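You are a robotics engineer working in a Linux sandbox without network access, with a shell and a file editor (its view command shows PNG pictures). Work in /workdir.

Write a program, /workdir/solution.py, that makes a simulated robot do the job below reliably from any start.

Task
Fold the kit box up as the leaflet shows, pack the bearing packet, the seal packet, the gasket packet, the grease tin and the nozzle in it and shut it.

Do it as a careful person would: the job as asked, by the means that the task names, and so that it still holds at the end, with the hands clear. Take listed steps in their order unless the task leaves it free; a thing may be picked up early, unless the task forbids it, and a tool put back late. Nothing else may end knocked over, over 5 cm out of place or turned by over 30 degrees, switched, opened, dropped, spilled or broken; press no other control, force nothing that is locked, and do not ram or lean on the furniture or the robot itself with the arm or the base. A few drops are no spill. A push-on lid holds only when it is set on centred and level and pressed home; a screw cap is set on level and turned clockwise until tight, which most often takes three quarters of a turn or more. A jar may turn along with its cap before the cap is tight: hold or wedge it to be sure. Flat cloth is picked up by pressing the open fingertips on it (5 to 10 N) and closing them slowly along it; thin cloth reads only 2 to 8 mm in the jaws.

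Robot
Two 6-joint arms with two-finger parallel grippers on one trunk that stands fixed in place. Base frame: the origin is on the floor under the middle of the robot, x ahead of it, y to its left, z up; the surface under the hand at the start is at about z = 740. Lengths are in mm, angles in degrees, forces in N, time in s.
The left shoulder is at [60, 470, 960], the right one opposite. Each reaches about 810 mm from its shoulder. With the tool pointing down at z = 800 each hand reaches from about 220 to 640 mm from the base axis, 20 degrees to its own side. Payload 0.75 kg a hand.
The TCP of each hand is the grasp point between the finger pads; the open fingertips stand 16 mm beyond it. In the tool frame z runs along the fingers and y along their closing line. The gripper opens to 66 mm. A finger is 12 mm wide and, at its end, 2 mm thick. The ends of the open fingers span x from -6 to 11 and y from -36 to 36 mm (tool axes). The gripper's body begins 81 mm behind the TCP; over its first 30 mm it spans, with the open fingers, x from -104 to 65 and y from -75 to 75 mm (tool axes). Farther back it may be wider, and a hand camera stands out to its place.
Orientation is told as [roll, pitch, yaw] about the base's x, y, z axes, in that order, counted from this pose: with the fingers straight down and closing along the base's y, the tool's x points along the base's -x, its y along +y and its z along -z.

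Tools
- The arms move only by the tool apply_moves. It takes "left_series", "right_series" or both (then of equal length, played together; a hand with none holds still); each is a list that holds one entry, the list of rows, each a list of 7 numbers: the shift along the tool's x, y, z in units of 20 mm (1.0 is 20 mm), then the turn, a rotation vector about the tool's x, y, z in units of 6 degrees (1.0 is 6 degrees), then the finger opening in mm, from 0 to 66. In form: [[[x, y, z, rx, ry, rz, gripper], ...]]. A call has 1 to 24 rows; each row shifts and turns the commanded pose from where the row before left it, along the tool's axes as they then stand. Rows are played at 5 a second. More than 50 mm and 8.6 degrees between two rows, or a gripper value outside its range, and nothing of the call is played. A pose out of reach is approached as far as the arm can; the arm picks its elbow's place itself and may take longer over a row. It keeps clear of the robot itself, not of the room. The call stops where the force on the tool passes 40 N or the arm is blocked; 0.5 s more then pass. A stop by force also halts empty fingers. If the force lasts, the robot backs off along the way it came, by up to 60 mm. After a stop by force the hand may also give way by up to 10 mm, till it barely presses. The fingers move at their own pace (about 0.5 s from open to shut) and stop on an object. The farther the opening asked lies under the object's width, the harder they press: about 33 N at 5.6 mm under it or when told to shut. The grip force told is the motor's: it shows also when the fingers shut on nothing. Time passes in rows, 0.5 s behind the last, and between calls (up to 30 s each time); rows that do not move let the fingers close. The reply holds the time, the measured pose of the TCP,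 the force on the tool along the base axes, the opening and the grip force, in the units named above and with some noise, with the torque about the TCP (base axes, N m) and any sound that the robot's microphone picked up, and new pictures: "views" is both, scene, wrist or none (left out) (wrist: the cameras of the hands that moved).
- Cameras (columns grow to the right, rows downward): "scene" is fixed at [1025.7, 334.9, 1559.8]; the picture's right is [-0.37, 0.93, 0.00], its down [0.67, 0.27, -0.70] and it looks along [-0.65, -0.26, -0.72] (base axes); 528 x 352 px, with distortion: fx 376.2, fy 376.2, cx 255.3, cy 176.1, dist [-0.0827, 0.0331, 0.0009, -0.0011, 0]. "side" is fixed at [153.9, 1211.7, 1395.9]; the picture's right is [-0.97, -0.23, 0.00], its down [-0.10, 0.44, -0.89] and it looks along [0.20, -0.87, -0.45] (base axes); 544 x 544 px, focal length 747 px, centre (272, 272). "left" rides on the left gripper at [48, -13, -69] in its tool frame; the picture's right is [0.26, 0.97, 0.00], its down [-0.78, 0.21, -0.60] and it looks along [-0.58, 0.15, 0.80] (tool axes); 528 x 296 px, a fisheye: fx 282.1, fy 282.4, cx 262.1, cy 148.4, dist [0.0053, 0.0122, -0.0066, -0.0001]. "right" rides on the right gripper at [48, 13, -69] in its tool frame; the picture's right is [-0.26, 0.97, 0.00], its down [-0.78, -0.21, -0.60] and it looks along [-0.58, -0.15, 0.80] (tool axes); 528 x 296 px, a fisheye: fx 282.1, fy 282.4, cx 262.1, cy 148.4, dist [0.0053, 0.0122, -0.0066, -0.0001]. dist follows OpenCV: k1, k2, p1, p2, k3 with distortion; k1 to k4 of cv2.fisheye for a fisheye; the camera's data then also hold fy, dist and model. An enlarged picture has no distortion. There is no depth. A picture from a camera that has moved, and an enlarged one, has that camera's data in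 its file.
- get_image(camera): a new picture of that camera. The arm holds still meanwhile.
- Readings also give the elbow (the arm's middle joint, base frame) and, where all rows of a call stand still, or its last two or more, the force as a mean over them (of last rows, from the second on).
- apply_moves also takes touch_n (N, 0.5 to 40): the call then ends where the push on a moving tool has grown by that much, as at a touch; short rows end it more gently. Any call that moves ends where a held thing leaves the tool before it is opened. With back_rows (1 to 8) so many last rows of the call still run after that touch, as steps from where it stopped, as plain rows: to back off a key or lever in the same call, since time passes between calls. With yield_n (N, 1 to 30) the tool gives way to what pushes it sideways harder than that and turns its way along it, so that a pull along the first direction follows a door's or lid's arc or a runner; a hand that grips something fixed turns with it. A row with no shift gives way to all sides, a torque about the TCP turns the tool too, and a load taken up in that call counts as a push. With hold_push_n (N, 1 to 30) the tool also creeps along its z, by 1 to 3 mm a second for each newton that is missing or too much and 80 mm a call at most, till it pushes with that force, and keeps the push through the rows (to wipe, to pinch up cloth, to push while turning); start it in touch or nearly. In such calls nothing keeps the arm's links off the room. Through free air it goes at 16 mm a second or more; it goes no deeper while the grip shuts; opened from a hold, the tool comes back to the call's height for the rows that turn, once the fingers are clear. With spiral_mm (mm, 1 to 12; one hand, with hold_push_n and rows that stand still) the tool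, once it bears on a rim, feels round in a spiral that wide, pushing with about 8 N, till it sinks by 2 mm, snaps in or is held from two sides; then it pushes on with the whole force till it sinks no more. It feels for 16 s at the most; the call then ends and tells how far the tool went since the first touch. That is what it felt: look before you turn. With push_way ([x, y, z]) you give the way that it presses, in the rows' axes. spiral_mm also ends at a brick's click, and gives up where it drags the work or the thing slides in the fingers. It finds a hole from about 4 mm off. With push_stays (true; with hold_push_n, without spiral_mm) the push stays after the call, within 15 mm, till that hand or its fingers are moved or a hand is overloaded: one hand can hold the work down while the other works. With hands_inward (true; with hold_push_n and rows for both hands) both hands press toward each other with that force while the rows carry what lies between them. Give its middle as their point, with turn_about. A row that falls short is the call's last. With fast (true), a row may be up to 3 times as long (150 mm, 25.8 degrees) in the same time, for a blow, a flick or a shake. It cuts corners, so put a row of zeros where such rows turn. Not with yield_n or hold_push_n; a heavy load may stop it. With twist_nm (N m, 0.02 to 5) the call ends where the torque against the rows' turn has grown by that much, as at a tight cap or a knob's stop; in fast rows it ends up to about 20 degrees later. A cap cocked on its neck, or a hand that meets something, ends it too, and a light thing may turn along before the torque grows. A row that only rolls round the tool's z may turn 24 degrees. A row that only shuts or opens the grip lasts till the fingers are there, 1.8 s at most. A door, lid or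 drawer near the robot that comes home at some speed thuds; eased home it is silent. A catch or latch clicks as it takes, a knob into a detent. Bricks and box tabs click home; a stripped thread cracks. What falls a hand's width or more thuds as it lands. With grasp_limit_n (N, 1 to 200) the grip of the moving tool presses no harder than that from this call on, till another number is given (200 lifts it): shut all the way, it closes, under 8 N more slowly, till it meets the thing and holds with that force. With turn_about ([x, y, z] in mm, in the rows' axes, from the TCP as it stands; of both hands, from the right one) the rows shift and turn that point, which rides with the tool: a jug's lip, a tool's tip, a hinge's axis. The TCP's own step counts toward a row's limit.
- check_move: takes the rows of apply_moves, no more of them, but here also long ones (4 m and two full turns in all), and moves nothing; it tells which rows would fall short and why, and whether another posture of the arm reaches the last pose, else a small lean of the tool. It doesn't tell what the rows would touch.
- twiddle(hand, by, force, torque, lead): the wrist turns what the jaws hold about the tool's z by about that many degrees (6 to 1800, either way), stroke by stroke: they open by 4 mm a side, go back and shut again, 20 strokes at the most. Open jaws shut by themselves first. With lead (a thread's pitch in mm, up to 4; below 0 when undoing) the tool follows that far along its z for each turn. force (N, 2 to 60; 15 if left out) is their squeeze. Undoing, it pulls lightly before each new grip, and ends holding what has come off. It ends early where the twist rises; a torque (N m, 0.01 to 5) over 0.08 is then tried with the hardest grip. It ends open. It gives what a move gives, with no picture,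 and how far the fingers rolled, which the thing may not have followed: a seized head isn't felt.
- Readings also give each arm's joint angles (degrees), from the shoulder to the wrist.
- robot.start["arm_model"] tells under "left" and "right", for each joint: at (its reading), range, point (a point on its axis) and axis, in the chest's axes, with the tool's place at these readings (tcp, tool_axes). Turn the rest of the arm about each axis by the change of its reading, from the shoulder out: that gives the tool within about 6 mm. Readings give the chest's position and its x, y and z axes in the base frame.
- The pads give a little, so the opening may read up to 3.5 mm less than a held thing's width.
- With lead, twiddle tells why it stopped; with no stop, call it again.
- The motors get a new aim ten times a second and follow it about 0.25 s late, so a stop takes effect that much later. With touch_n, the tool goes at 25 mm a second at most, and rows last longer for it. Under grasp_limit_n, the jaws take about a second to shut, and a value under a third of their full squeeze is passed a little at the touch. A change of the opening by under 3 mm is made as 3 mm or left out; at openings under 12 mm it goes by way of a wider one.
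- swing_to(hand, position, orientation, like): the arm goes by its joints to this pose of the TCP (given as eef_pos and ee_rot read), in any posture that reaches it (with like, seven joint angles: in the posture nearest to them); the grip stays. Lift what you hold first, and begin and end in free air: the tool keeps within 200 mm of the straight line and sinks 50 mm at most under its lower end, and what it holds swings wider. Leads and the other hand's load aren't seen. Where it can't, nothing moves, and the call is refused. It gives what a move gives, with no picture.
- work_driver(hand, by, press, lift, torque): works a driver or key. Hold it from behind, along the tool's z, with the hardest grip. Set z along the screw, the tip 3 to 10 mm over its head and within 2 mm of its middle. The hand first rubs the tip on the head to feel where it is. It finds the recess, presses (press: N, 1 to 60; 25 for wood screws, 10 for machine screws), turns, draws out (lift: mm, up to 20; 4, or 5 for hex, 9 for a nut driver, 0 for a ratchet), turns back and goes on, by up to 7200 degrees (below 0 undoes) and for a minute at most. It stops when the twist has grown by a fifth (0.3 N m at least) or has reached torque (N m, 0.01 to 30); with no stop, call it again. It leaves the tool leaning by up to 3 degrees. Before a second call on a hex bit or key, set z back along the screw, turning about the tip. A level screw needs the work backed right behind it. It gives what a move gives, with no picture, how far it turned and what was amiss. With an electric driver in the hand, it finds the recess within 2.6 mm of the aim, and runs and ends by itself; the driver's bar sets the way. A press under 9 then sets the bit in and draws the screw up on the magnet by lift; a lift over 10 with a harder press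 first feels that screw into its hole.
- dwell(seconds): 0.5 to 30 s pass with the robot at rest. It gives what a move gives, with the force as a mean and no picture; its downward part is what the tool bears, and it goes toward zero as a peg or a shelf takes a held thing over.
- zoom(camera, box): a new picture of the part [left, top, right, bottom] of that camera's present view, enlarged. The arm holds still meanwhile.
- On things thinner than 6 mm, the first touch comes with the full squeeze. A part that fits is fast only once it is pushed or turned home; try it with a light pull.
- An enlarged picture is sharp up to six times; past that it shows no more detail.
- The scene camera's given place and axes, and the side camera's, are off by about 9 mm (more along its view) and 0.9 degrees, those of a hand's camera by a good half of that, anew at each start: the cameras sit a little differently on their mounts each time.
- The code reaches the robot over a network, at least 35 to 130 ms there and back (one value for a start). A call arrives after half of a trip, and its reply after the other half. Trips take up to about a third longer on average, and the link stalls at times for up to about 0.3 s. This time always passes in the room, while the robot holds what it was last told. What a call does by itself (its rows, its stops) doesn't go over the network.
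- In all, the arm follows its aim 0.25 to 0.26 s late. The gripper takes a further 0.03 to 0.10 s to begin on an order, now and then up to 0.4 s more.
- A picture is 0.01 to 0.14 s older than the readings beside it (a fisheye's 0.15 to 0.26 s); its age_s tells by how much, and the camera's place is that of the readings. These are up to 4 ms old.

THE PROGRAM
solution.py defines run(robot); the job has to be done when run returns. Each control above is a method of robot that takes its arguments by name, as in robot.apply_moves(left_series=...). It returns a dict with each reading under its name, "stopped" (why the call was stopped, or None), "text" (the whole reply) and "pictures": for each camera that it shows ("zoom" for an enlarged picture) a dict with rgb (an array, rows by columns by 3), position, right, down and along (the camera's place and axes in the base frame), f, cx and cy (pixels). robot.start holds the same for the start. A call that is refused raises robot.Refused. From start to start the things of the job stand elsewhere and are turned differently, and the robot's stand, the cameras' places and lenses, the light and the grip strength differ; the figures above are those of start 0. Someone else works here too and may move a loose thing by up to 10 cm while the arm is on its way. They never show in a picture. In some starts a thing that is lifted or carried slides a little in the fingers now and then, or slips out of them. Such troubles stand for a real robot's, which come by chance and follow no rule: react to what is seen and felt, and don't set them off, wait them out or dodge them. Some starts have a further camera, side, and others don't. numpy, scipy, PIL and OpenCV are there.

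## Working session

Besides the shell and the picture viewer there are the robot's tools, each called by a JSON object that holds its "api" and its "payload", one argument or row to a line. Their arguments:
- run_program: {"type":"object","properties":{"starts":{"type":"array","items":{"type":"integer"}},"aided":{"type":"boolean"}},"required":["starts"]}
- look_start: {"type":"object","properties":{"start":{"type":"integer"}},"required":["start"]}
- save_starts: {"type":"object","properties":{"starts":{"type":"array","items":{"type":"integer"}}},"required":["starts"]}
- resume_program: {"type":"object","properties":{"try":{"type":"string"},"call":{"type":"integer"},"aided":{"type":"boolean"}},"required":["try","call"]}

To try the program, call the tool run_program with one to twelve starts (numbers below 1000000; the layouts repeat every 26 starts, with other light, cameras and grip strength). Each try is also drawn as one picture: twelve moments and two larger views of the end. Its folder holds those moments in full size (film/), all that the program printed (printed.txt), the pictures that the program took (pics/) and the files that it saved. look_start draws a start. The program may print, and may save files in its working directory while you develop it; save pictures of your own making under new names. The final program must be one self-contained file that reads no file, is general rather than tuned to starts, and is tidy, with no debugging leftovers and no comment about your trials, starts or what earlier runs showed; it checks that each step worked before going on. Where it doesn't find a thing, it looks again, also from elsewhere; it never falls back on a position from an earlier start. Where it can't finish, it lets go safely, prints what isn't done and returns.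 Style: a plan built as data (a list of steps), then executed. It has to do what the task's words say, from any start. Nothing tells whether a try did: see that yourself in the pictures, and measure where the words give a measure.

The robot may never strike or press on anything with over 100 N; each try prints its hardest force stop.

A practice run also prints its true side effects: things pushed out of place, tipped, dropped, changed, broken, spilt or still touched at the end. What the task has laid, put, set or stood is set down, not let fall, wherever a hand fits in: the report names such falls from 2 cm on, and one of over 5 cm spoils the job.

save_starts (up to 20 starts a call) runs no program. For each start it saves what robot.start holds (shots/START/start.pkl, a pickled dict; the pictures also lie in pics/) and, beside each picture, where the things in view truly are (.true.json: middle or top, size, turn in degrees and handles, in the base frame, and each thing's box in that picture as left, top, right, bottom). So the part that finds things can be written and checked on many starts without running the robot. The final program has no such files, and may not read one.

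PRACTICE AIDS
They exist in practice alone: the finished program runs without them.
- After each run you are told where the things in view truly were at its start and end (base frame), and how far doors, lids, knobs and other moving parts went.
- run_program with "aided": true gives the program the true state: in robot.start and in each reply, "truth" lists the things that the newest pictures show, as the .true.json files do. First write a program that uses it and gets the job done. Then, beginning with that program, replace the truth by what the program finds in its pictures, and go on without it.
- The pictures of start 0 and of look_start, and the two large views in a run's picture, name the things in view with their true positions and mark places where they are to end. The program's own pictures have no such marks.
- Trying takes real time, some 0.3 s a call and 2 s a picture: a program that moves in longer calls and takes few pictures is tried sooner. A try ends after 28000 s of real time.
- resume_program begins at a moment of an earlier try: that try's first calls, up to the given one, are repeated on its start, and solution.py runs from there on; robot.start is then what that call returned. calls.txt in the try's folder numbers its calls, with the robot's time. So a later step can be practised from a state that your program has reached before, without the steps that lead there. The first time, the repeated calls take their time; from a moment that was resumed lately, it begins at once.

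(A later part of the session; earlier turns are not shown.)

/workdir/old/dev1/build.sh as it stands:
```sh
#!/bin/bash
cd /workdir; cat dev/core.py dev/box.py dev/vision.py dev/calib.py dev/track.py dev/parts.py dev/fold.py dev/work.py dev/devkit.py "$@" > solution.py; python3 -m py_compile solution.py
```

```bash
cd /workdir; wc -l dev/*.py; cat dev/build.sh; ls runs | tail -12
```

```text
    68 dev/box.py
    67 dev/calib.py
   375 dev/core.py
    84 dev/devkit.py
   511 dev/fold.py
    81 dev/job.py
   252 dev/pack.py
   114 dev/parts.py
    65 dev/plan.py
   202 dev/track.py
   204 dev/vision.py
  2023 total
#!/bin/bash
# usage: build.sh ["python lines appended"]
cd /workdir; cat dev/core.py dev/box.py dev/vision.py dev/track.py dev/parts.py dev/job.py dev/calib.py dev/fold.py dev/pack.py dev/plan.py dev/devkit.py > solution.py; echo "$1" >> solution.py; python3 -m py_compile solution.py
057_start11
057_start15
057_start17
057_start2
057_start24
057_start5
058_start0
058_start1
058_start10
058_start15
058_start2
058_start5
```

```bash
cd /workdir; cat dev/core.py
```

```text
import cv2
import numpy as np
from scipy import ndimage
from scipy.optimize import least_squares
from scipy.spatial.transform import Rotation

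# ---------------------------------------------------------------- geometry

EX, EY, EZ = np.eye(3)
DOWN = np.diag([-1.0, 1.0, -1.0])
MIRROR = np.diag([1.0, -1.0, 1.0])
BENCH_Z = 740.0


class Failed(Exception):
    """A step that could not be done."""


class Stopped(Failed):
    """A move that the robot broke off."""


def vec(*values):
    return np.array(values, float)


def unit(v):
    v = np.asarray(v, float)
    return v / np.linalg.norm(v)


def turn_by(rotvec):
    """Rotation matrix of a rotation vector in degrees."""
    return cv2.Rodrigues(np.radians(np.asarray(rotvec, float)))[0]


def turn(axis, degrees):
    return turn_by(np.asarray(axis, float) * degrees)


def turn_of(matrix):
    """Rotation vector in degrees of a rotation matrix."""
    return np.degrees(Rotation.from_matrix(matrix).as_rotvec())


def wrap(degrees):
    return (degrees + 180.0) % 360.0 - 180.0


def cos_sin(degrees):
    return np.cos(np.radians(degrees)), np.sin(np.radians(degrees))


def tool_axes(along, eye):
    """Tool orientation with the fingers along one direction and the camera's side toward another."""
    z = unit(along)
    x = unit(eye - z * np.dot(eye, z))
    return np.column_stack([x, np.cross(z, x), z])


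def leaning(toward, degrees):
    """The fingers' direction: down, but pointing by some degrees toward a level direction."""
    c, s = cos_sin(degrees)
    return s * unit(toward) - c * EZ


class Pose:
    """A rigid frame: origin p and axes R (columns)."""

    def __init__(self, p, R):
        self.p, self.R = np.asarray(p, float), R

    def __mul__(self, other):
        return Pose(self.p + self.R @ other.p, self.R @ other.R)

    def __call__(self, points):
        return np.asarray(points, float) @ self.R.T + self.p

    def inverse(self):
        return Pose(-self.R.T @ self.p, self.R.T)

    def shifted(self, shift):
        return Pose(self.p + shift, self.R)

    def nudged(self, six):
        """Shifted, and turned about its own origin, along the outer axes."""
        return Pose(self.p + six[:3], turn_by(six[3:]) @ self.R)

    def minus(self, other):
        return np.r_[self.p - other.p, turn_of(self.R @ other.R.T)]

    def about(self, point, axis, degrees):
        R = turn(axis, degrees)
        return Pose(point + R @ (self.p - point), R @ self.R)


def on_bench(x, y, yaw):
    return Pose([x, y, BENCH_Z], turn(EZ, yaw))


def placed(point, R, spot):
    """The tool pose of orientation R that has the tool's own point 'spot' at 'point'."""
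    return Pose(np.asarray(point, float) - R @ spot, R)


# ---------------------------------------------------------------- the arms

SHOULDER = vec(60, -470, 960)
FLANGE = turn(EY, -90) @ DOWN
JOINT_LOW = vec(-170, -95, 22, -170, -100, -170)
JOINT_HIGH = vec(170, 70, 174, 170, 121, 170)
JOINT_FRICTION = vec(0.26, 0.75, 0.54, 0.27, 0.16, 0.42)
JOINT_STIFFNESS = vec(0.75, 4.6, 3.96, 1.36, 0.65, 0.18)
JOINT_PACE = vec(4, 4, 5, 7, 6, 7)
TIP = vec(3.3, 0, 16)
NO_PUSH = np.zeros(3)


def forward(hand, q):
    waist = turn(EZ, q[0])
    forearm = waist @ turn(EY, q[1] + q[2] - 90)
    wrist = SHOULDER + waist @ turn(EY, q[1]) @ vec(60, 0, 300) + 300 * forearm[:, 0]
    R = forearm @ turn(EX, q[3]) @ turn(EY, q[4]) @ turn(EX, q[5]) @ FLANGE
    p = wrist + 200 * R[:, 2]
    return Pose(p, R) if hand == "right" else Pose(MIRROR @ p, MIRROR @ R @ MIRROR)


def inverse(hand, pose, near=None):
    """Joint angles for a tool pose, the wrist as near to 'near' as can be; None out of reach."""
    p, R = (pose.p, pose.R) if hand == "right" else (MIRROR @ pose.p, MIRROR @ pose.R @ MIRROR)
    wrist = p - 200 * R[:, 2] - SHOULDER
    upper, span = np.hypot(60, 300), np.linalg.norm(wrist)
    if not 60 < span < upper + 299:
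        return None
    lift = np.degrees(np.arcsin(wrist[2] / span) + np.arccos((upper**2 + span**2 - 9e4) / (2 * upper * span)))
    bend = np.degrees(np.arccos((upper**2 + 9e4 - span**2) / (600 * upper)))
    q = [np.degrees(np.arctan2(wrist[1], wrist[0])), 78.69 - lift, 191.31 - bend]
    M = (turn(EZ, q[0]) @ turn(EY, q[1] + q[2] - 90)).T @ R @ FLANGE.T
    roll, pitch, spin = np.degrees([np.arctan2(M[1, 0], -M[2, 0]), np.arccos(np.clip(M[0, 0], -1, 1)),
                                    np.arctan2(M[0, 1], M[0, 2])])
    ways = [np.r_[q, roll, pitch, spin], np.r_[q, wrap(roll + 180), -pitch, wrap(spin + 180)]]
    return min(ways, key=lambda way: abs(way[3] - (0 if near is None else near[3])))


def sag(q):
    """How far the joints hang behind their command under the arm's weight."""
    upper = 0.306 * np.sin(np.radians(q[1] + 11.3))
    fore = 0.3 * np.cos(np.radians(q[1] + q[2] - 90))
    hand = 0.2 * forward("right", np.r_[0, q[1:]]).R[0, 2]
    return vec(0, 0.13 + 3.83 * upper + 0.59 * fore + 0.56 * hand, -0.26 + 2.93 * fore + 1.2 * hand, 0, 0, 0)


def give(hand, q, force):
    """How far the joints give way while the fingertips push with a force."""
    here = forward(hand, q)(TIP)
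    levers = np.array([forward(hand, q + 0.01 * e)(TIP) - here for e in np.eye(6)]) / np.radians(0.01) / 1000
    return levers @ force / JOINT_STIFFNESS


def clearance(pose, opening, points):
    """How far the hand stays from some points, and its body from the bench."""
    x, y, z = pose.inverse()(points).T
    up = TIP[2] - z
    fingers = np.max([-up, -1.6 - 0.36 * up - x, x - 8.2 - 0.2 * up, np.abs(y) - opening / 2 - 2 - 0.445 * up, up - 100], 0)
    body = np.max([z + 75, -230 - z, -104 - x, x - 68, np.abs(y) - 75], 0)
    corners = pose([(-104, 75, -81), (-104, -75, -81), (68, 75, -75), (68, -75, -75)])
    return min(fingers.min(), body.min(), corners[:, 2].min() - BENCH_Z)


class Arm:
    """One arm: what it reads, what it has been told, and the errors that calibration has found in it."""

    def __init__(self, name):
        self.name = name
        self.sign = 1 if name == "left" else -1
        self.shoulder = SHOULDER * (1, -self.sign, 1)
        self.errors = np.zeros(18)
        self.side = np.zeros(6)
        self.trim = np.zeros(6)
        self.grip = self.width = 66.0
        self.push = NO_PUSH
        self.lost = True
        self.reading = self.goal = self.command = self.squeeze = self.fingers = None

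    def read(self, reply):
        q = np.delete(np.array(reply[self.name + "_joint angles"], float), 2)
        told = Pose(reply[self.name + "_eef_pos"],
                    Rotation.from_euler("xyz", reply[self.name + "_ee_rot"], degrees=True).as_matrix() @ DOWN)
        here = forward(self.name, q)
        weight = vec(10, 10, 10, 20, 20, 20)
        slopes = np.column_stack([forward(self.name, q + 0.01 * e).minus(here) * 100 * weight for e in np.eye(6)])
        self.reading = q + np.linalg.solve(slopes.T @ slopes + 400 * np.eye(6), slopes.T @ (told.minus(here) * weight))
        self.width = reply[self.name + "_width"]
        self.squeeze = reply[self.name + "_gripper_force"]
        self.force = np.array(reply[self.name + "_wrist_force"], float)  # dev

    def joints(self):
        return self.reading + self.errors[:6] - self.errors[12:] * self.side

    def pose(self):
        """Where the tool truly is."""
        return forward(self.name, self.joints())

    def target(self):
        """Where the tool was last sent."""
        return forward(self.name, self.goal)

    def eased(self):
        """Where the tool was last sent, but level with that wherever the work has held it."""
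        return Pose(np.r_[self.pose().p[:2], self.target().p[2]], self.target().R)

    def away(self, point):
        """The level direction from the shoulder to a point."""
        return unit(np.r_[point[:2] - self.shoulder[:2], 0])

    def mount(self, errors=None):
        """The hand camera in the tool frame."""
        s = self.sign
        along = unit(vec(-0.577, 0.153 * s, 0.802))
        right = unit(np.cross(along, EZ)) * (1 if np.cross(along, EZ)[1] > 0 else -1)
        nominal = Pose([48, -13 * s, -69], np.column_stack([right, np.cross(along, right), along]))
        return nominal.nudged((self.errors if errors is None else errors)[6:12])

    def solve(self, pose, near=None):
        q = inverse(self.name, pose, self.goal if near is None else near)
        if q is None or np.any(q - self.errors[:6] < JOINT_LOW) or np.any(q - self.errors[:6] > JOINT_HIGH):
            return None
        return q

    def strain(self, poses):
        """How near a way comes to the end of the reach, a straight wrist or a joint's stop: 0 is far, 1 is close."""
        q, worst = np.zeros(6), 0.0
        for pose in poses:
            q = self.solve(pose, q)
            if q is None:
                return 9.0
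            reach = np.linalg.norm(pose.p - 200 * pose.R[:, 2] - self.shoulder)
            worst = max(worst, (reach - 565) / 35, (q[1] - 64.5) / 4, (32 - q[4]) / 20, (abs(q[5]) - 130) / 35, (abs(q[3]) - 70) / 50)
        return worst

    def rows_to(self, q, grip, push=NO_PUSH):
        """Rows that bring the joints truly to q: the command leads by the sag, the play, the friction and the push."""
        self.side = np.clip(self.side + (q - self.goal) / 0.06, -1, 1)
        self.goal, self.grip, self.push = q, grip, push
        lead = (JOINT_FRICTION + self.errors[12:]) * self.side - sag(q) + self.trim
        if np.any(push):
            lead = lead + give(self.name, q, push)
        aim = forward(self.name, q - self.errors[:6] + lead)
        shift, spin = aim.p - self.command.p, turn_of(self.command.R.T @ aim.R)
        count = max(1, int(np.ceil(max(np.linalg.norm(shift) / 49, np.linalg.norm(spin) / 8.5))))
        rows = []
        for i in range(count):
            axes = self.command.R @ turn_by(spin * i / count)
            rows.append([float(v) for v in np.r_[axes.T @ shift / count / 20, spin / count / 6, grip]])
        self.command = aim
        return rows


class Rig:
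    """Both arms, moved in true coordinates."""

    def __init__(self, robot, obstacles):
        self.robot, self.obstacles = robot, obstacles
        self.left, self.right = self.arms = Arm("left"), Arm("right")
        self.heard = ""
        self.take(robot.start)

    def take(self, reply):
        self.reply = reply
        self.heard += reply["text"]
        for arm in self.arms:
            arm.read(reply)

    def swing(self, arm, pose):
        """Go through free air to a pose; this also fixes the command, which rows can only shift."""
        q, before = arm.solve(pose, np.zeros(6)), arm.joints()
        if q is None:
            raise Failed(f"the {arm.name} hand can't reach {pose.p.round()}")
        arm.command = forward(arm.name, q - arm.errors[:6] - sag(q))
        orientation = Rotation.from_matrix(arm.command.R @ DOWN).as_euler("xyz", degrees=True)
        self.take(self.robot.swing_to(hand=arm.name, position=arm.command.p.tolist(), orientation=orientation.tolist(),
                                      like=np.insert(q, 2, 0).tolist()))
        arm.side, arm.trim, arm.push, arm.lost = np.sign(q - before), np.zeros(6), NO_PUSH, False
        arm.goal = arm.joints()

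    def play(self, tracks, rest=0, **options):
        """Play {arm: [(joint angles, opening, push), ...]}, a row each, both arms in step; False if a row fell short."""
        series = {arm: [] for arm in tracks}
        for i in range(max(map(len, tracks.values())) + rest):
            steps = {arm: arm.rows_to(*track[min(i, len(track) - 1)]) for arm, track in tracks.items()}
            for arm, rows in steps.items():
                series[arm] += rows + [[0.0] * 6 + [arm.grip]] * (max(map(len, steps.values())) - len(rows))
        for i in range(0, len(next(iter(series.values()))), 24):
            self.take(self.robot.apply_moves(**{arm.name + "_series": [rows[i:i + 24]] for arm, rows in series.items()},
                                             **options))
            if self.reply["stopped"] or "out of reach" in self.reply["text"]:
                for arm in self.arms if self.reply["stopped"] else tracks:
                    arm.goal, arm.push, arm.lost = arm.joints(), NO_PUSH, True
                    arm.command = forward(arm.name, arm.reading - sag(arm.goal))
                if self.reply["stopped"]:
                    raise Stopped(self.reply["stopped"])
                return False
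        return True

    def line(self, arm, poses, grip=None, pace=20.0, spin=6.0, push=NO_PUSH):
        """The track along straight lines through poses, at so many mm and degrees a row."""
        track, here, q, pushed = [], arm.target(), arm.goal, arm.push
        grips = grip if isinstance(grip, list) else [arm.grip if grip is None else grip] * len(poses)
        for pose, opening, force in zip(poses, grips, push if isinstance(push, list) else [push] * len(poses)):
            step = pose.minus(here)
            count = max(1, int(np.ceil(max(np.linalg.norm(step[:3]) / pace, np.linalg.norm(step[3:]) / spin,
                                           np.linalg.norm(force - pushed) / 3) - 0.01)))
            for i in range(1, count + 1):
                q = arm.solve(here.nudged(step * i / count), q)
                if q is None:
                    raise Failed(f"the {arm.name} hand can't reach {pose.p.round()}")
                track.append((q, float(opening), pushed + (force - pushed) * i / count))
            here, pushed = pose, force
        return track

    @staticmethod
    def arc(arm, start, end):
        """Joint angles from 'start' to 'end', a row each, all joints turning evenly."""
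        way = [forward(arm.name, q) for q in np.linspace(start, end, 13)]
        steps = 12 * np.array([b.minus(a) for a, b in zip(way, way[1:])])
        count = np.ceil(max(np.max(np.abs(end - start) / JOINT_PACE), np.linalg.norm(steps[:, :3], axis=1).max() / 38,
                            np.linalg.norm(steps[:, 3:], axis=1).max() / 7.5, 1))
        return list(np.linspace(start, end, int(count) + 1))

    def move(self, arm, poses, grip=None, pace=20.0, spin=6.0, push=NO_PUSH, **options):
        return self.play({arm: self.line(arm, poses if isinstance(poses, list) else [poses], grip, pace, spin, push)}, **options)

    def travel(self, arm, pose, grip=None, rest=0):
        """Go to a pose through free air, by way of higher places where something is between."""
        if arm.lost:
            try:
                self.swing(arm, arm.pose().shifted(15 * EZ))
            except (Failed, self.robot.Refused):
                pass
        grip, points, start = arm.grip if grip is None else float(grip), self.obstacles(), arm.target()
        end, best = arm.solve(pose, np.zeros(6)), (-np.inf, None)
        if end is None:
            raise Failed(f"the {arm.name} hand can't reach {pose.p.round()}")
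        for level in min(start.p[2], pose.p[2]) + vec(0, 30, 60, 95, 130, 170):
            a, b = (arm.solve(each.shifted((level - each.p[2]) * EZ), q) if level > each.p[2] else q
                    for each, q in ((start, arm.goal), (pose, end)))
            if a is not None and b is not None:
                across = self.arc(arm, a, b)
                room = min(min(clearance(each, max(grip, arm.grip), points), each(TIP)[2] - BENCH_Z - 10)
                           for each in (forward(arm.name, q) for q in across))
                if room > best[0]:
                    best = room, ((self.arc(arm, arm.goal, a)[1:] if a is not arm.goal else []) + across
                                  + (self.arc(arm, b, end) if b is not end else []))
                if room > 15:
                    break
        if best[0] < 8: log("   tight travel", arm.name, round(best[0]), start.p, pose.p)  # dev
        arm.trim = np.zeros(6)
        return self.play({arm: [(q, grip, NO_PUSH) for q in best[1]]}, rest)

    def picture(self, arm):
        """A picture of a hand's camera, and where that camera truly is."""
        picture = self.robot.get_image(camera=arm.name)["pictures"][arm.name]
        keep_shot(self, arm, picture)  # dev
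        return picture, arm.pose() * arm.mount()

    def settle(self, arm, within=0.8):
        """In free air, take out what the joints still miss of their goal."""
        for _ in range(3):
            if np.linalg.norm(arm.pose().p - arm.target().p) < within:
                return
            miss = arm.goal - arm.reading - arm.errors[:6] + arm.errors[12:] * arm.side
            goal, arm.goal = arm.goal, arm.goal - miss
            arm.trim += np.where(np.abs(miss) > 0.12, miss, miss * (miss * arm.side > 0))
            arm.goal = np.where(np.abs(miss) > 0.12, arm.goal, goal)
            self.play({arm: [(goal, arm.grip)]}, rest=1)
```

```bash
cd /workdir; cat dev/box.py dev/job.py dev/plan.py dev/devkit.py
```

```text
# ---------------------------------------------------------------- the box

CARD = 3.0
SIDES = {1: "far", -1: "near"}


def both_halves(half):
    return half + [(-x, y) for x, y in half[::-1]]


def panel_table():
    """For each panel: its parent, a point of its crease, the way to its free edge and its outline, all in the flat blank."""
    table = {
        "base": (None, None, None, both_halves([(86.5, 81.5), (86.5, -81.5)])),
        "front wall": ("base", (0, 81.5), (0, 1), both_halves([(87.7, 81.5), (87.7, 128.5)])),
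        "wall top": ("front wall", (0, 128.5), (0, 1), both_halves([(83, 128.5), (83, 135.3)])),
        "inner wall": ("wall top", (0, 135.3), (0, 1),
                       both_halves([(83, 135.3), (80.7, 180), (65, 180), (63, 183), (32, 183), (30, 180)])),
        "back wall": ("base", (0, -81.5), (0, -1), both_halves([(86.5, -81.5), (86.5, -129)])),
        "lid": ("back wall", (0, -129), (0, -1), both_halves([(82.3, -129), (82.3, -282.6)])),
        "lid flap": ("lid", (0, -282.6), (0, -1), both_halves([(77, -282.6), (65.7, -321.5)]))}
    for s, word in SIDES.items():
        for name, parent, (x, y), (dx, dy), outline in [
                ("side", "base", (86.5, 0), (1, 0), [(86.5, 78.6), (133.2, 78.6), (133.2, -78.6), (86.5, -78.6)]),
                ("front ear", word + " side", (110.5, 78.6), (0, 1),
                 [(89.6, 78.6), (89.6, 137.7), (121.5, 137.7), (131.5, 118), (131.5, 78.6)]),
                ("back ear", word + " side", (110.5, -78.6), (0, -1),
                 [(89.6, -78.6), (89.6, -132.7), (121.5, -132.7), (131.5, -113), (131.5, -78.6)]),
                ("wing", "lid", (82.3, -220), (1, 0), [(82.3, -135.5), (90, -137), (100.5, -146.5), (111, -160),
                                                       (121, -178), (121, -260.6), (82.3, -275.3)])]:
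            table[f"{word} {name}"] = (parent, (s * x, y), (s * dx, dy), [(s * x, y) for x, y in outline])
    return table


PANELS = panel_table()
FLAPS = list(PANELS)[1:]
FLAP_WIDTH = {"side": 46.7, "wing": 38.7, "flap": 38.9, "wall": 44.7, "top": 51.5}


class Box:
    """The box as last seen: its place on the bench and the angle of each crease.

    In its own frame x points away from the robot and y to the front wall, whichever way round it lies."""

    def __init__(self, place, angles=None):
        self.place = np.array(place, float)
        self.angles = dict(angles or dict.fromkeys(FLAPS, 0.0))
        self.flip = 1 if abs(wrap(place[2])) < 90 else -1

    def base(self):
        return on_bench(*self.place) * Pose(np.zeros(3), np.diag([self.flip, 1.0, 1.0]))

    def frames(self, changes=None):
        """For each panel the pose that takes it from the flat blank to where it is, or would be with other angles."""
        frames, angles = {"base": self.base()}, {**self.angles, **(changes or {})}
        for name in FLAPS:
            parent, point, out, _ = PANELS[name]
            fold = Pose(np.zeros(3), np.eye(3)).about(vec(*point, CARD / 2), vec(out[1], -out[0], 0), angles[name])
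            frames[name] = frames[parent] * fold
        return frames

    def at(self, x, y, z=0.0):
        return self.base()(vec(x, y, z))

    def way(self, x, y, z=0.0):
        return self.base().R @ vec(x, y, z)


# ---------------------------------------------------------------- the job's state

HOME_X = 395.0
HOVER = 75.0
CREASE_PAIRS = [("front wall", "inner wall"), ("back wall", "lid")]


class Job:
    """The robot, and what it knows of the box and the parts.

    The fore arm is the one on the front wall's side, the aft arm the one on the lid's."""

    def __init__(self, robot):
        self.rig = Rig(robot, self.obstacles)
        self.parts = kit()
        self.surveys = []
        self.guesses = [{}]
        self.box = self.home = self.fore = self.aft = None
        self.calibrated = self.retrying = False

    def adopt(self, box):
        self.box, self.home = box, vec(HOME_X, 0, 90 - 90 * box.flip)
        self.fore, self.aft = self.rig.arms[::box.flip]

    def obstacles(self, but=None):
        """Points on the box's edges and on the parts."""
        points = [np.zeros((1, 3))] + [on_bench(*part.place)(part.outside) for part in self.parts.values()
                                       if part.place is not None and part is not but]
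        return np.vstack(points + ([carried_by(stacked(self.box), EDGE_PANEL, EDGE_POINT)] if self.box else []))

    def make_way(self, arm):
        """Take the other hand to its rest, unless it is holding something down."""
        other = self.fore if arm is self.aft else self.aft
        if not np.any(other.push) and np.linalg.norm(other.pose().p - rest_pose(other).p) > 30:
            self.rig.travel(other, rest_pose(other))

    def expect(self, *guesses):
        """Name the creases that are being worked, with the angles at which the next look may find them."""
        self.guesses = list(guesses)

    def look(self, arm, y=None):
        """Look at the box from two sides, and from farther off if it isn't where it was. Gives the pictures."""
        self.make_way(arm)
        y = (50 if arm is self.fore else -180) if y is None else y
        distance = 310 + max(self.obstacles()[:, 2].max() - BENCH_Z - 70, 0)
        shots, best = [], (None, 0.0)
        for views, reach, swing in ((((10, -5), (-45, -135)), 55, 9), (((-10, -70),), 130, 30)):
            poses = [look_pose(arm, self.box.at(x, y), distance + reach - 55, heading, -20) for x, heading in views]
            for pose in sorted(poses, key=lambda pose: np.linalg.norm(pose.minus(arm.target())[3:])):
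                self.rig.travel(arm, pose, 66, rest=1)
                shots.append((*self.rig.picture(arm), arm.fingers))
            sights = [Sight(*shot) for shot in shots]
            for guess in self.guesses:
                pairs = [pair for pair in CREASE_PAIRS if pair[0] in guess]
                worked = pairs + [(name,) for name in guess if name not in sum(pairs, ("wall top",))]
                found = track_box(Box(self.box.place, {**self.box.angles, **guess}), sights, worked, reach, swing)
                best = max(best, found, key=lambda entry: entry[1])
            if best[1] > 0.72:
                break
        log_look(self, arm, best, len(shots))  # dev
        if best[1] < 0.55:
            raise Failed("the box can't be made out")
        self.box.place, self.box.angles, self.guesses = best[0].place, best[0].angles, [{}]
        return shots

    def free_hands(self):
        """Let go of whatever is held, back both hands out the way their fingers point, and take them to their rests."""
        for arm in sorted(self.rig.arms, key=lambda arm: np.linalg.norm(arm.push)):
            for _ in range(3):
                try:
                    here = arm.pose()
                    if clearance(here, arm.width, self.obstacles()) < 30 or here(TIP)[2] < BENCH_Z + 60:
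                        opening = min(arm.width + 12, 66) if arm.width > 1.5 else arm.grip
                        self.rig.move(arm, here.shifted(-2 * here.R[:, 2]), opening, rest=2)
                        self.rig.move(arm, here.shifted(-55 * here.R[:, 2] + 10 * EZ), pace=12)
                    self.rig.travel(arm, rest_pose(arm))
                    break
                except (Failed, self.rig.robot.Refused):
                    continue


# ---------------------------------------------------------------- the plan

def rest(job):
    for arm in job.rig.arms:
        job.rig.travel(arm, rest_pose(arm))


PLAN = [
    ("find the blank", find_blank_first),
    ("learn the arms' errors from it", calibrate),
    ("find the parts", find_parts),
    ("clear the working place", clear_bench),
    ("slide the blank there", centre_box),
    ("fold the near side up", raise_flap, "near side", 160, 80),
    ("crease the far side", break_far_crease),
    ("fold the far side up", raise_flap, "far side", 160, 80),
    ("stand the near side upright again", raise_flap, "near side", 160, 79),
    ("fold the front ears in", fold_ears, "front", 68),
    ("fold the back ears in", fold_ears, "back", 83),
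    ("crease the inner wall", raise_flap, "inner wall", 115, 50),
    ("fold the front wall up", raise_front_wall),
    ("fold the wall top and the inner wall down till the tabs click", lock_front_wall),
    ("crease the lid flap", raise_flap, "lid flap", 160, 83),
    ("crease the near wing", raise_flap, "near wing", 165, 87),
    ("crease the far wing", raise_flap, "far wing", 165, 87),
    ("fold the back wall up", raise_back_wall),
    ("pack the bearing packet", pack, "bearing packet"),
    ("pack the seal packet", pack, "seal packet"),
    ("pack the gasket packet", pack, "gasket packet"),
    ("pack the grease tin", pack, "grease tin"),
    ("pack the nozzle", pack, "nozzle"),
    ("shut the lid", shut_lid),
    ("take the hands clear", rest),
]
TRIES = 4


def attempt(job, words, step, *arguments):
    """Do one step; after a mishap let go, look at the box afresh and try again. False if it can't be done."""
    for tries in range(TRIES):
        try:
            job.retrying = tries > 0
            if job.retrying:
                job.free_hands()
                if job.calibrated:
                    job.look(job.fore, -50)
            step(job, *arguments)
            return True
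        except (Failed, job.rig.robot.Refused) as trouble:
            print(f"{words}: {trouble}")
            log("TROUBLE", job.rig.robot.n, words, "-", str(trouble)[:150], [f"{f.name}:{f.lineno}" for f in traceback.extract_tb(trouble.__traceback__)[2:-1]])  # dev
    return False


def run(robot):
    job = Job(robot)
    for number, step in enumerate(PLAN):
        if skip_step(job, number): continue  # dev
        if not attempt(job, *step):
            job.free_hands()
            print("Not done: " + "; ".join(words for words, *_ in PLAN[number:]))
            return
    print("The box is folded, packed and shut.")


# ---------------------------------------------------------------- DEV ONLY
import pickle, time, os, traceback
np.set_printoptions(precision=1, suppress=True, linewidth=220)
RESUME = None; STOP_AT = 99; TRACE = True; HOOKS = {}
def log(*a):
    with open('log.txt','a') as f: print(*a,file=f)
AB={n:''.join(w[0] for w in n.split()).upper() for n in FLAPS};AB.update({'front wall':'FW','far wing':'Fw','near wing':'Nw','lid':'LID','lid flap':'FL'})
def own_name(n,flip):
    a,b=('far','near')[::flip];return n.replace('lid wing','wing').replace('left',a).replace('right',b)
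class Spy:
    def __init__(s,robot): s.r=robot;s.start=robot.start;s.Refused=robot.Refused;s.n=0;s.truth=robot.start.get('truth');s.known={t['name']:t for t in s.truth or []};s.shots=[];s.gauge=None;s.fresh={}
    def __getattr__(s,name):
        def f(**kw):
            s.n+=1
            try: r=getattr(s.r,name)(**kw)
            except s.Refused as e: log('   REFUSED',s.n,name,str(e)[:200]);raise
            if r.get('truth'):
                s.truth=r['truth'];s.known.update({t['name']:t for t in s.truth});s.fresh.update({t['name']:s.n for t in s.truth})
            if name in('apply_moves','swing_to','dwell'):
                ex=[x for x in r['text'].split('\n') if not x.startswith(('left_','right_','chest','t:','left joints','right joints','stops so far'))]
                if any(ex) or r['stopped']: log('   !!',s.n,*[e[:120] for e in ex])
            return r
        return f
def true_frame(spy):
    t=spy.known['kit box'];return on_bench(t['centre'][0],t['centre'][1],t['yaw']+180)
def true_place(spy):
    b=spy.gauge*true_frame(spy);return vec(b.p[0],b.p[1],np.degrees(np.arctan2(b.R[1,0],b.R[0,0])))
def true_angles(job,since):
    spy=job.rig.robot;return {own_name(n[8:],job.box.flip):t['now'] for n,t in spy.known.items() if 'now' in t and spy.fresh.get(n,0)>=since}
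def keep_shot(rig,arm,picture):
    c=arm.pose()*arm.mount();rig.robot.shots.append((rig.robot.n,arm.name,{k:v for k,v in picture.items() if k!='rgb'},cv2.imencode('.png',picture['rgb'])[1],(c.p,c.R),dict(rig.robot.known)))
def log_look(job,arm,best,count):
    spy=job.rig.robot;box,share=best;worked=set(job.guesses[0])
    spy.shots.append(('look',spy.n,count,job.box.place.copy(),dict(job.box.angles),job.guesses))
    if not spy.known: return log(spy.n,'look',arm.name[0],box.place.round(),round(share,2),*[f'{AB[k]}={box.angles[k]:.0f}' for k in FLAPS if k in worked or abs(box.angles[k]-job.box.angles[k])>4])
    ta=true_angles(job,spy.n-5);e=box.place-true_place(spy);e[2]=wrap(e[2])
    log(spy.n,'look',arm.name[0],box.place.round().astype(int),'e',e.round(1),round(share,2),'WIDE'*(count>2),*[f"{AB[k]}={box.angles[k]:.0f}/{ta.get(k,np.nan):.0f}"+'!'*int(abs(box.angles[k]-ta.get(k,box.angles[k]))>6) for k in FLAPS if k in worked or abs(box.angles[k]-ta.get(k,job.box.angles[k]))>4])
def part_error(job,part,place):
    spy=job.rig.robot
    if place is None or part.name not in spy.known: return ''
    t=spy.known[part.name];return (place[:2]-spy.gauge(t['centre'])[:2]).round().astype(int),*(['tilt',t['tilt']] if t.get('tilt',0)>5 else [])
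def log_parts(job,scores):
    log(job.rig.robot.n,'parts',*[f"{p.name[:4]} {None if p.place is None else p.place[:2].round().astype(int)} {s:.2f} {' '.join(map(str,part_error(job,p,p.place)))};" for p,s in scores.items()])
def log_close(job,part,score,place):
    log(job.rig.robot.n,'see',part.name[:4],None if place is None else place.round().astype(int),round(float(score),2),*part_error(job,part,place))
def trace(job,tag):
    spy=job.rig.robot
    if not spy.known or not TRACE: return
    spy.get_image(camera='scene');ta=true_angles(job,spy.n);inv=Box(true_place(spy)).base().inverse()
    log(spy.n,' ~',tag,true_place(spy).round().astype(int),*[f'{AB[k]}={v:.0f}' for k,v in sorted(ta.items()) if abs(v)>2],'|',*[f"{a.name[0]} {inv(a.pose()(TIP)).round().astype(int)} e{(inv.R@(a.pose()(TIP)-a.target()(TIP))).round().astype(int)} w{a.width} g{a.squeeze}" for a in (job.fore,job.aft) if a.pose().p[2]<950])
def plain(v): return ('Pose',v.p,v.R) if isinstance(v,Pose) else v
def unplain(v): return Pose(*v[1:]) if isinstance(v,tuple) and len(v)==3 and isinstance(v[0],str) else v
def checkpoint(job,number):
    rig=job.rig;rig.take(rig.robot.dwell(seconds=0.5));spy=rig.robot
    st=dict(arms={a.name:{k:plain(v) for k,v in a.__dict__.items()} for a in rig.arms},n=spy.n,gauge=plain(spy.gauge),known=spy.known,place=job.box.place,angles=job.box.angles,guesses=job.guesses,
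        parts={n:(p.place,p.packed) for n,p in job.parts.items()},surveys=[(dict(v.lens,rgb=v.rgb),plain(v.pose)) for v in job.surveys[-10:]])
    pickle.dump(st,open(f'ck{number}.pkl','wb'))
def restore(job,path):
    st=pickle.load(open(path,'rb'));rig=job.rig;spy=rig.robot
    for a in rig.arms: a.__dict__.update({k:unplain(v) for k,v in st['arms'][a.name].items()})
    spy.n,spy.gauge,spy.known=st['n'],unplain(st['gauge']),st['known'] if spy.known else {}
    job.adopt(Box(st['place'],st['angles']));job.guesses=st['guesses'];job.calibrated=True
    for n,(pl,pk) in st['parts'].items(): job.parts[n].place,job.parts[n].packed=pl,pk
    job.surveys=[Survey(p,unplain(c),rig.left.fingers) for p,c in st['surveys']]
T0=time.time()
def skip_step(job,number):
    spy=job.rig.robot
    if RESUME and number<=RESUME[1]:
        if number==RESUME[1]: restore(job,f'/workdir/runs/{RESUME[0]}/ck{number}.pkl');log('RESUMED',*RESUME);HOOKS.get(number,lambda job:0)(job)
        return number<RESUME[1]
    if number>STOP_AT: return True
    if number==2 and spy.known: spy.gauge=on_bench(*job.box.place)*true_frame(spy).inverse()
    if number>=2: checkpoint(job,number)
    if number==STOP_AT: log('STOP',number,'call',spy.n);return True
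    log(f'== {number} @{spy.n} {time.time()-T0:.0f}s',PLAN[number][0]);HOOKS.get(number,lambda job:0)(job)
real_run=run
def run(robot):
    spy=Spy(robot)
    try: real_run(spy)
    except Exception: log(traceback.format_exc());print('EXCEPTION')
    log(f'END @{spy.n} {time.time()-T0:.0f}s cpu {time.process_time():.0f}')
    pickle.dump(spy.shots,open('shots.pkl','wb'))
```

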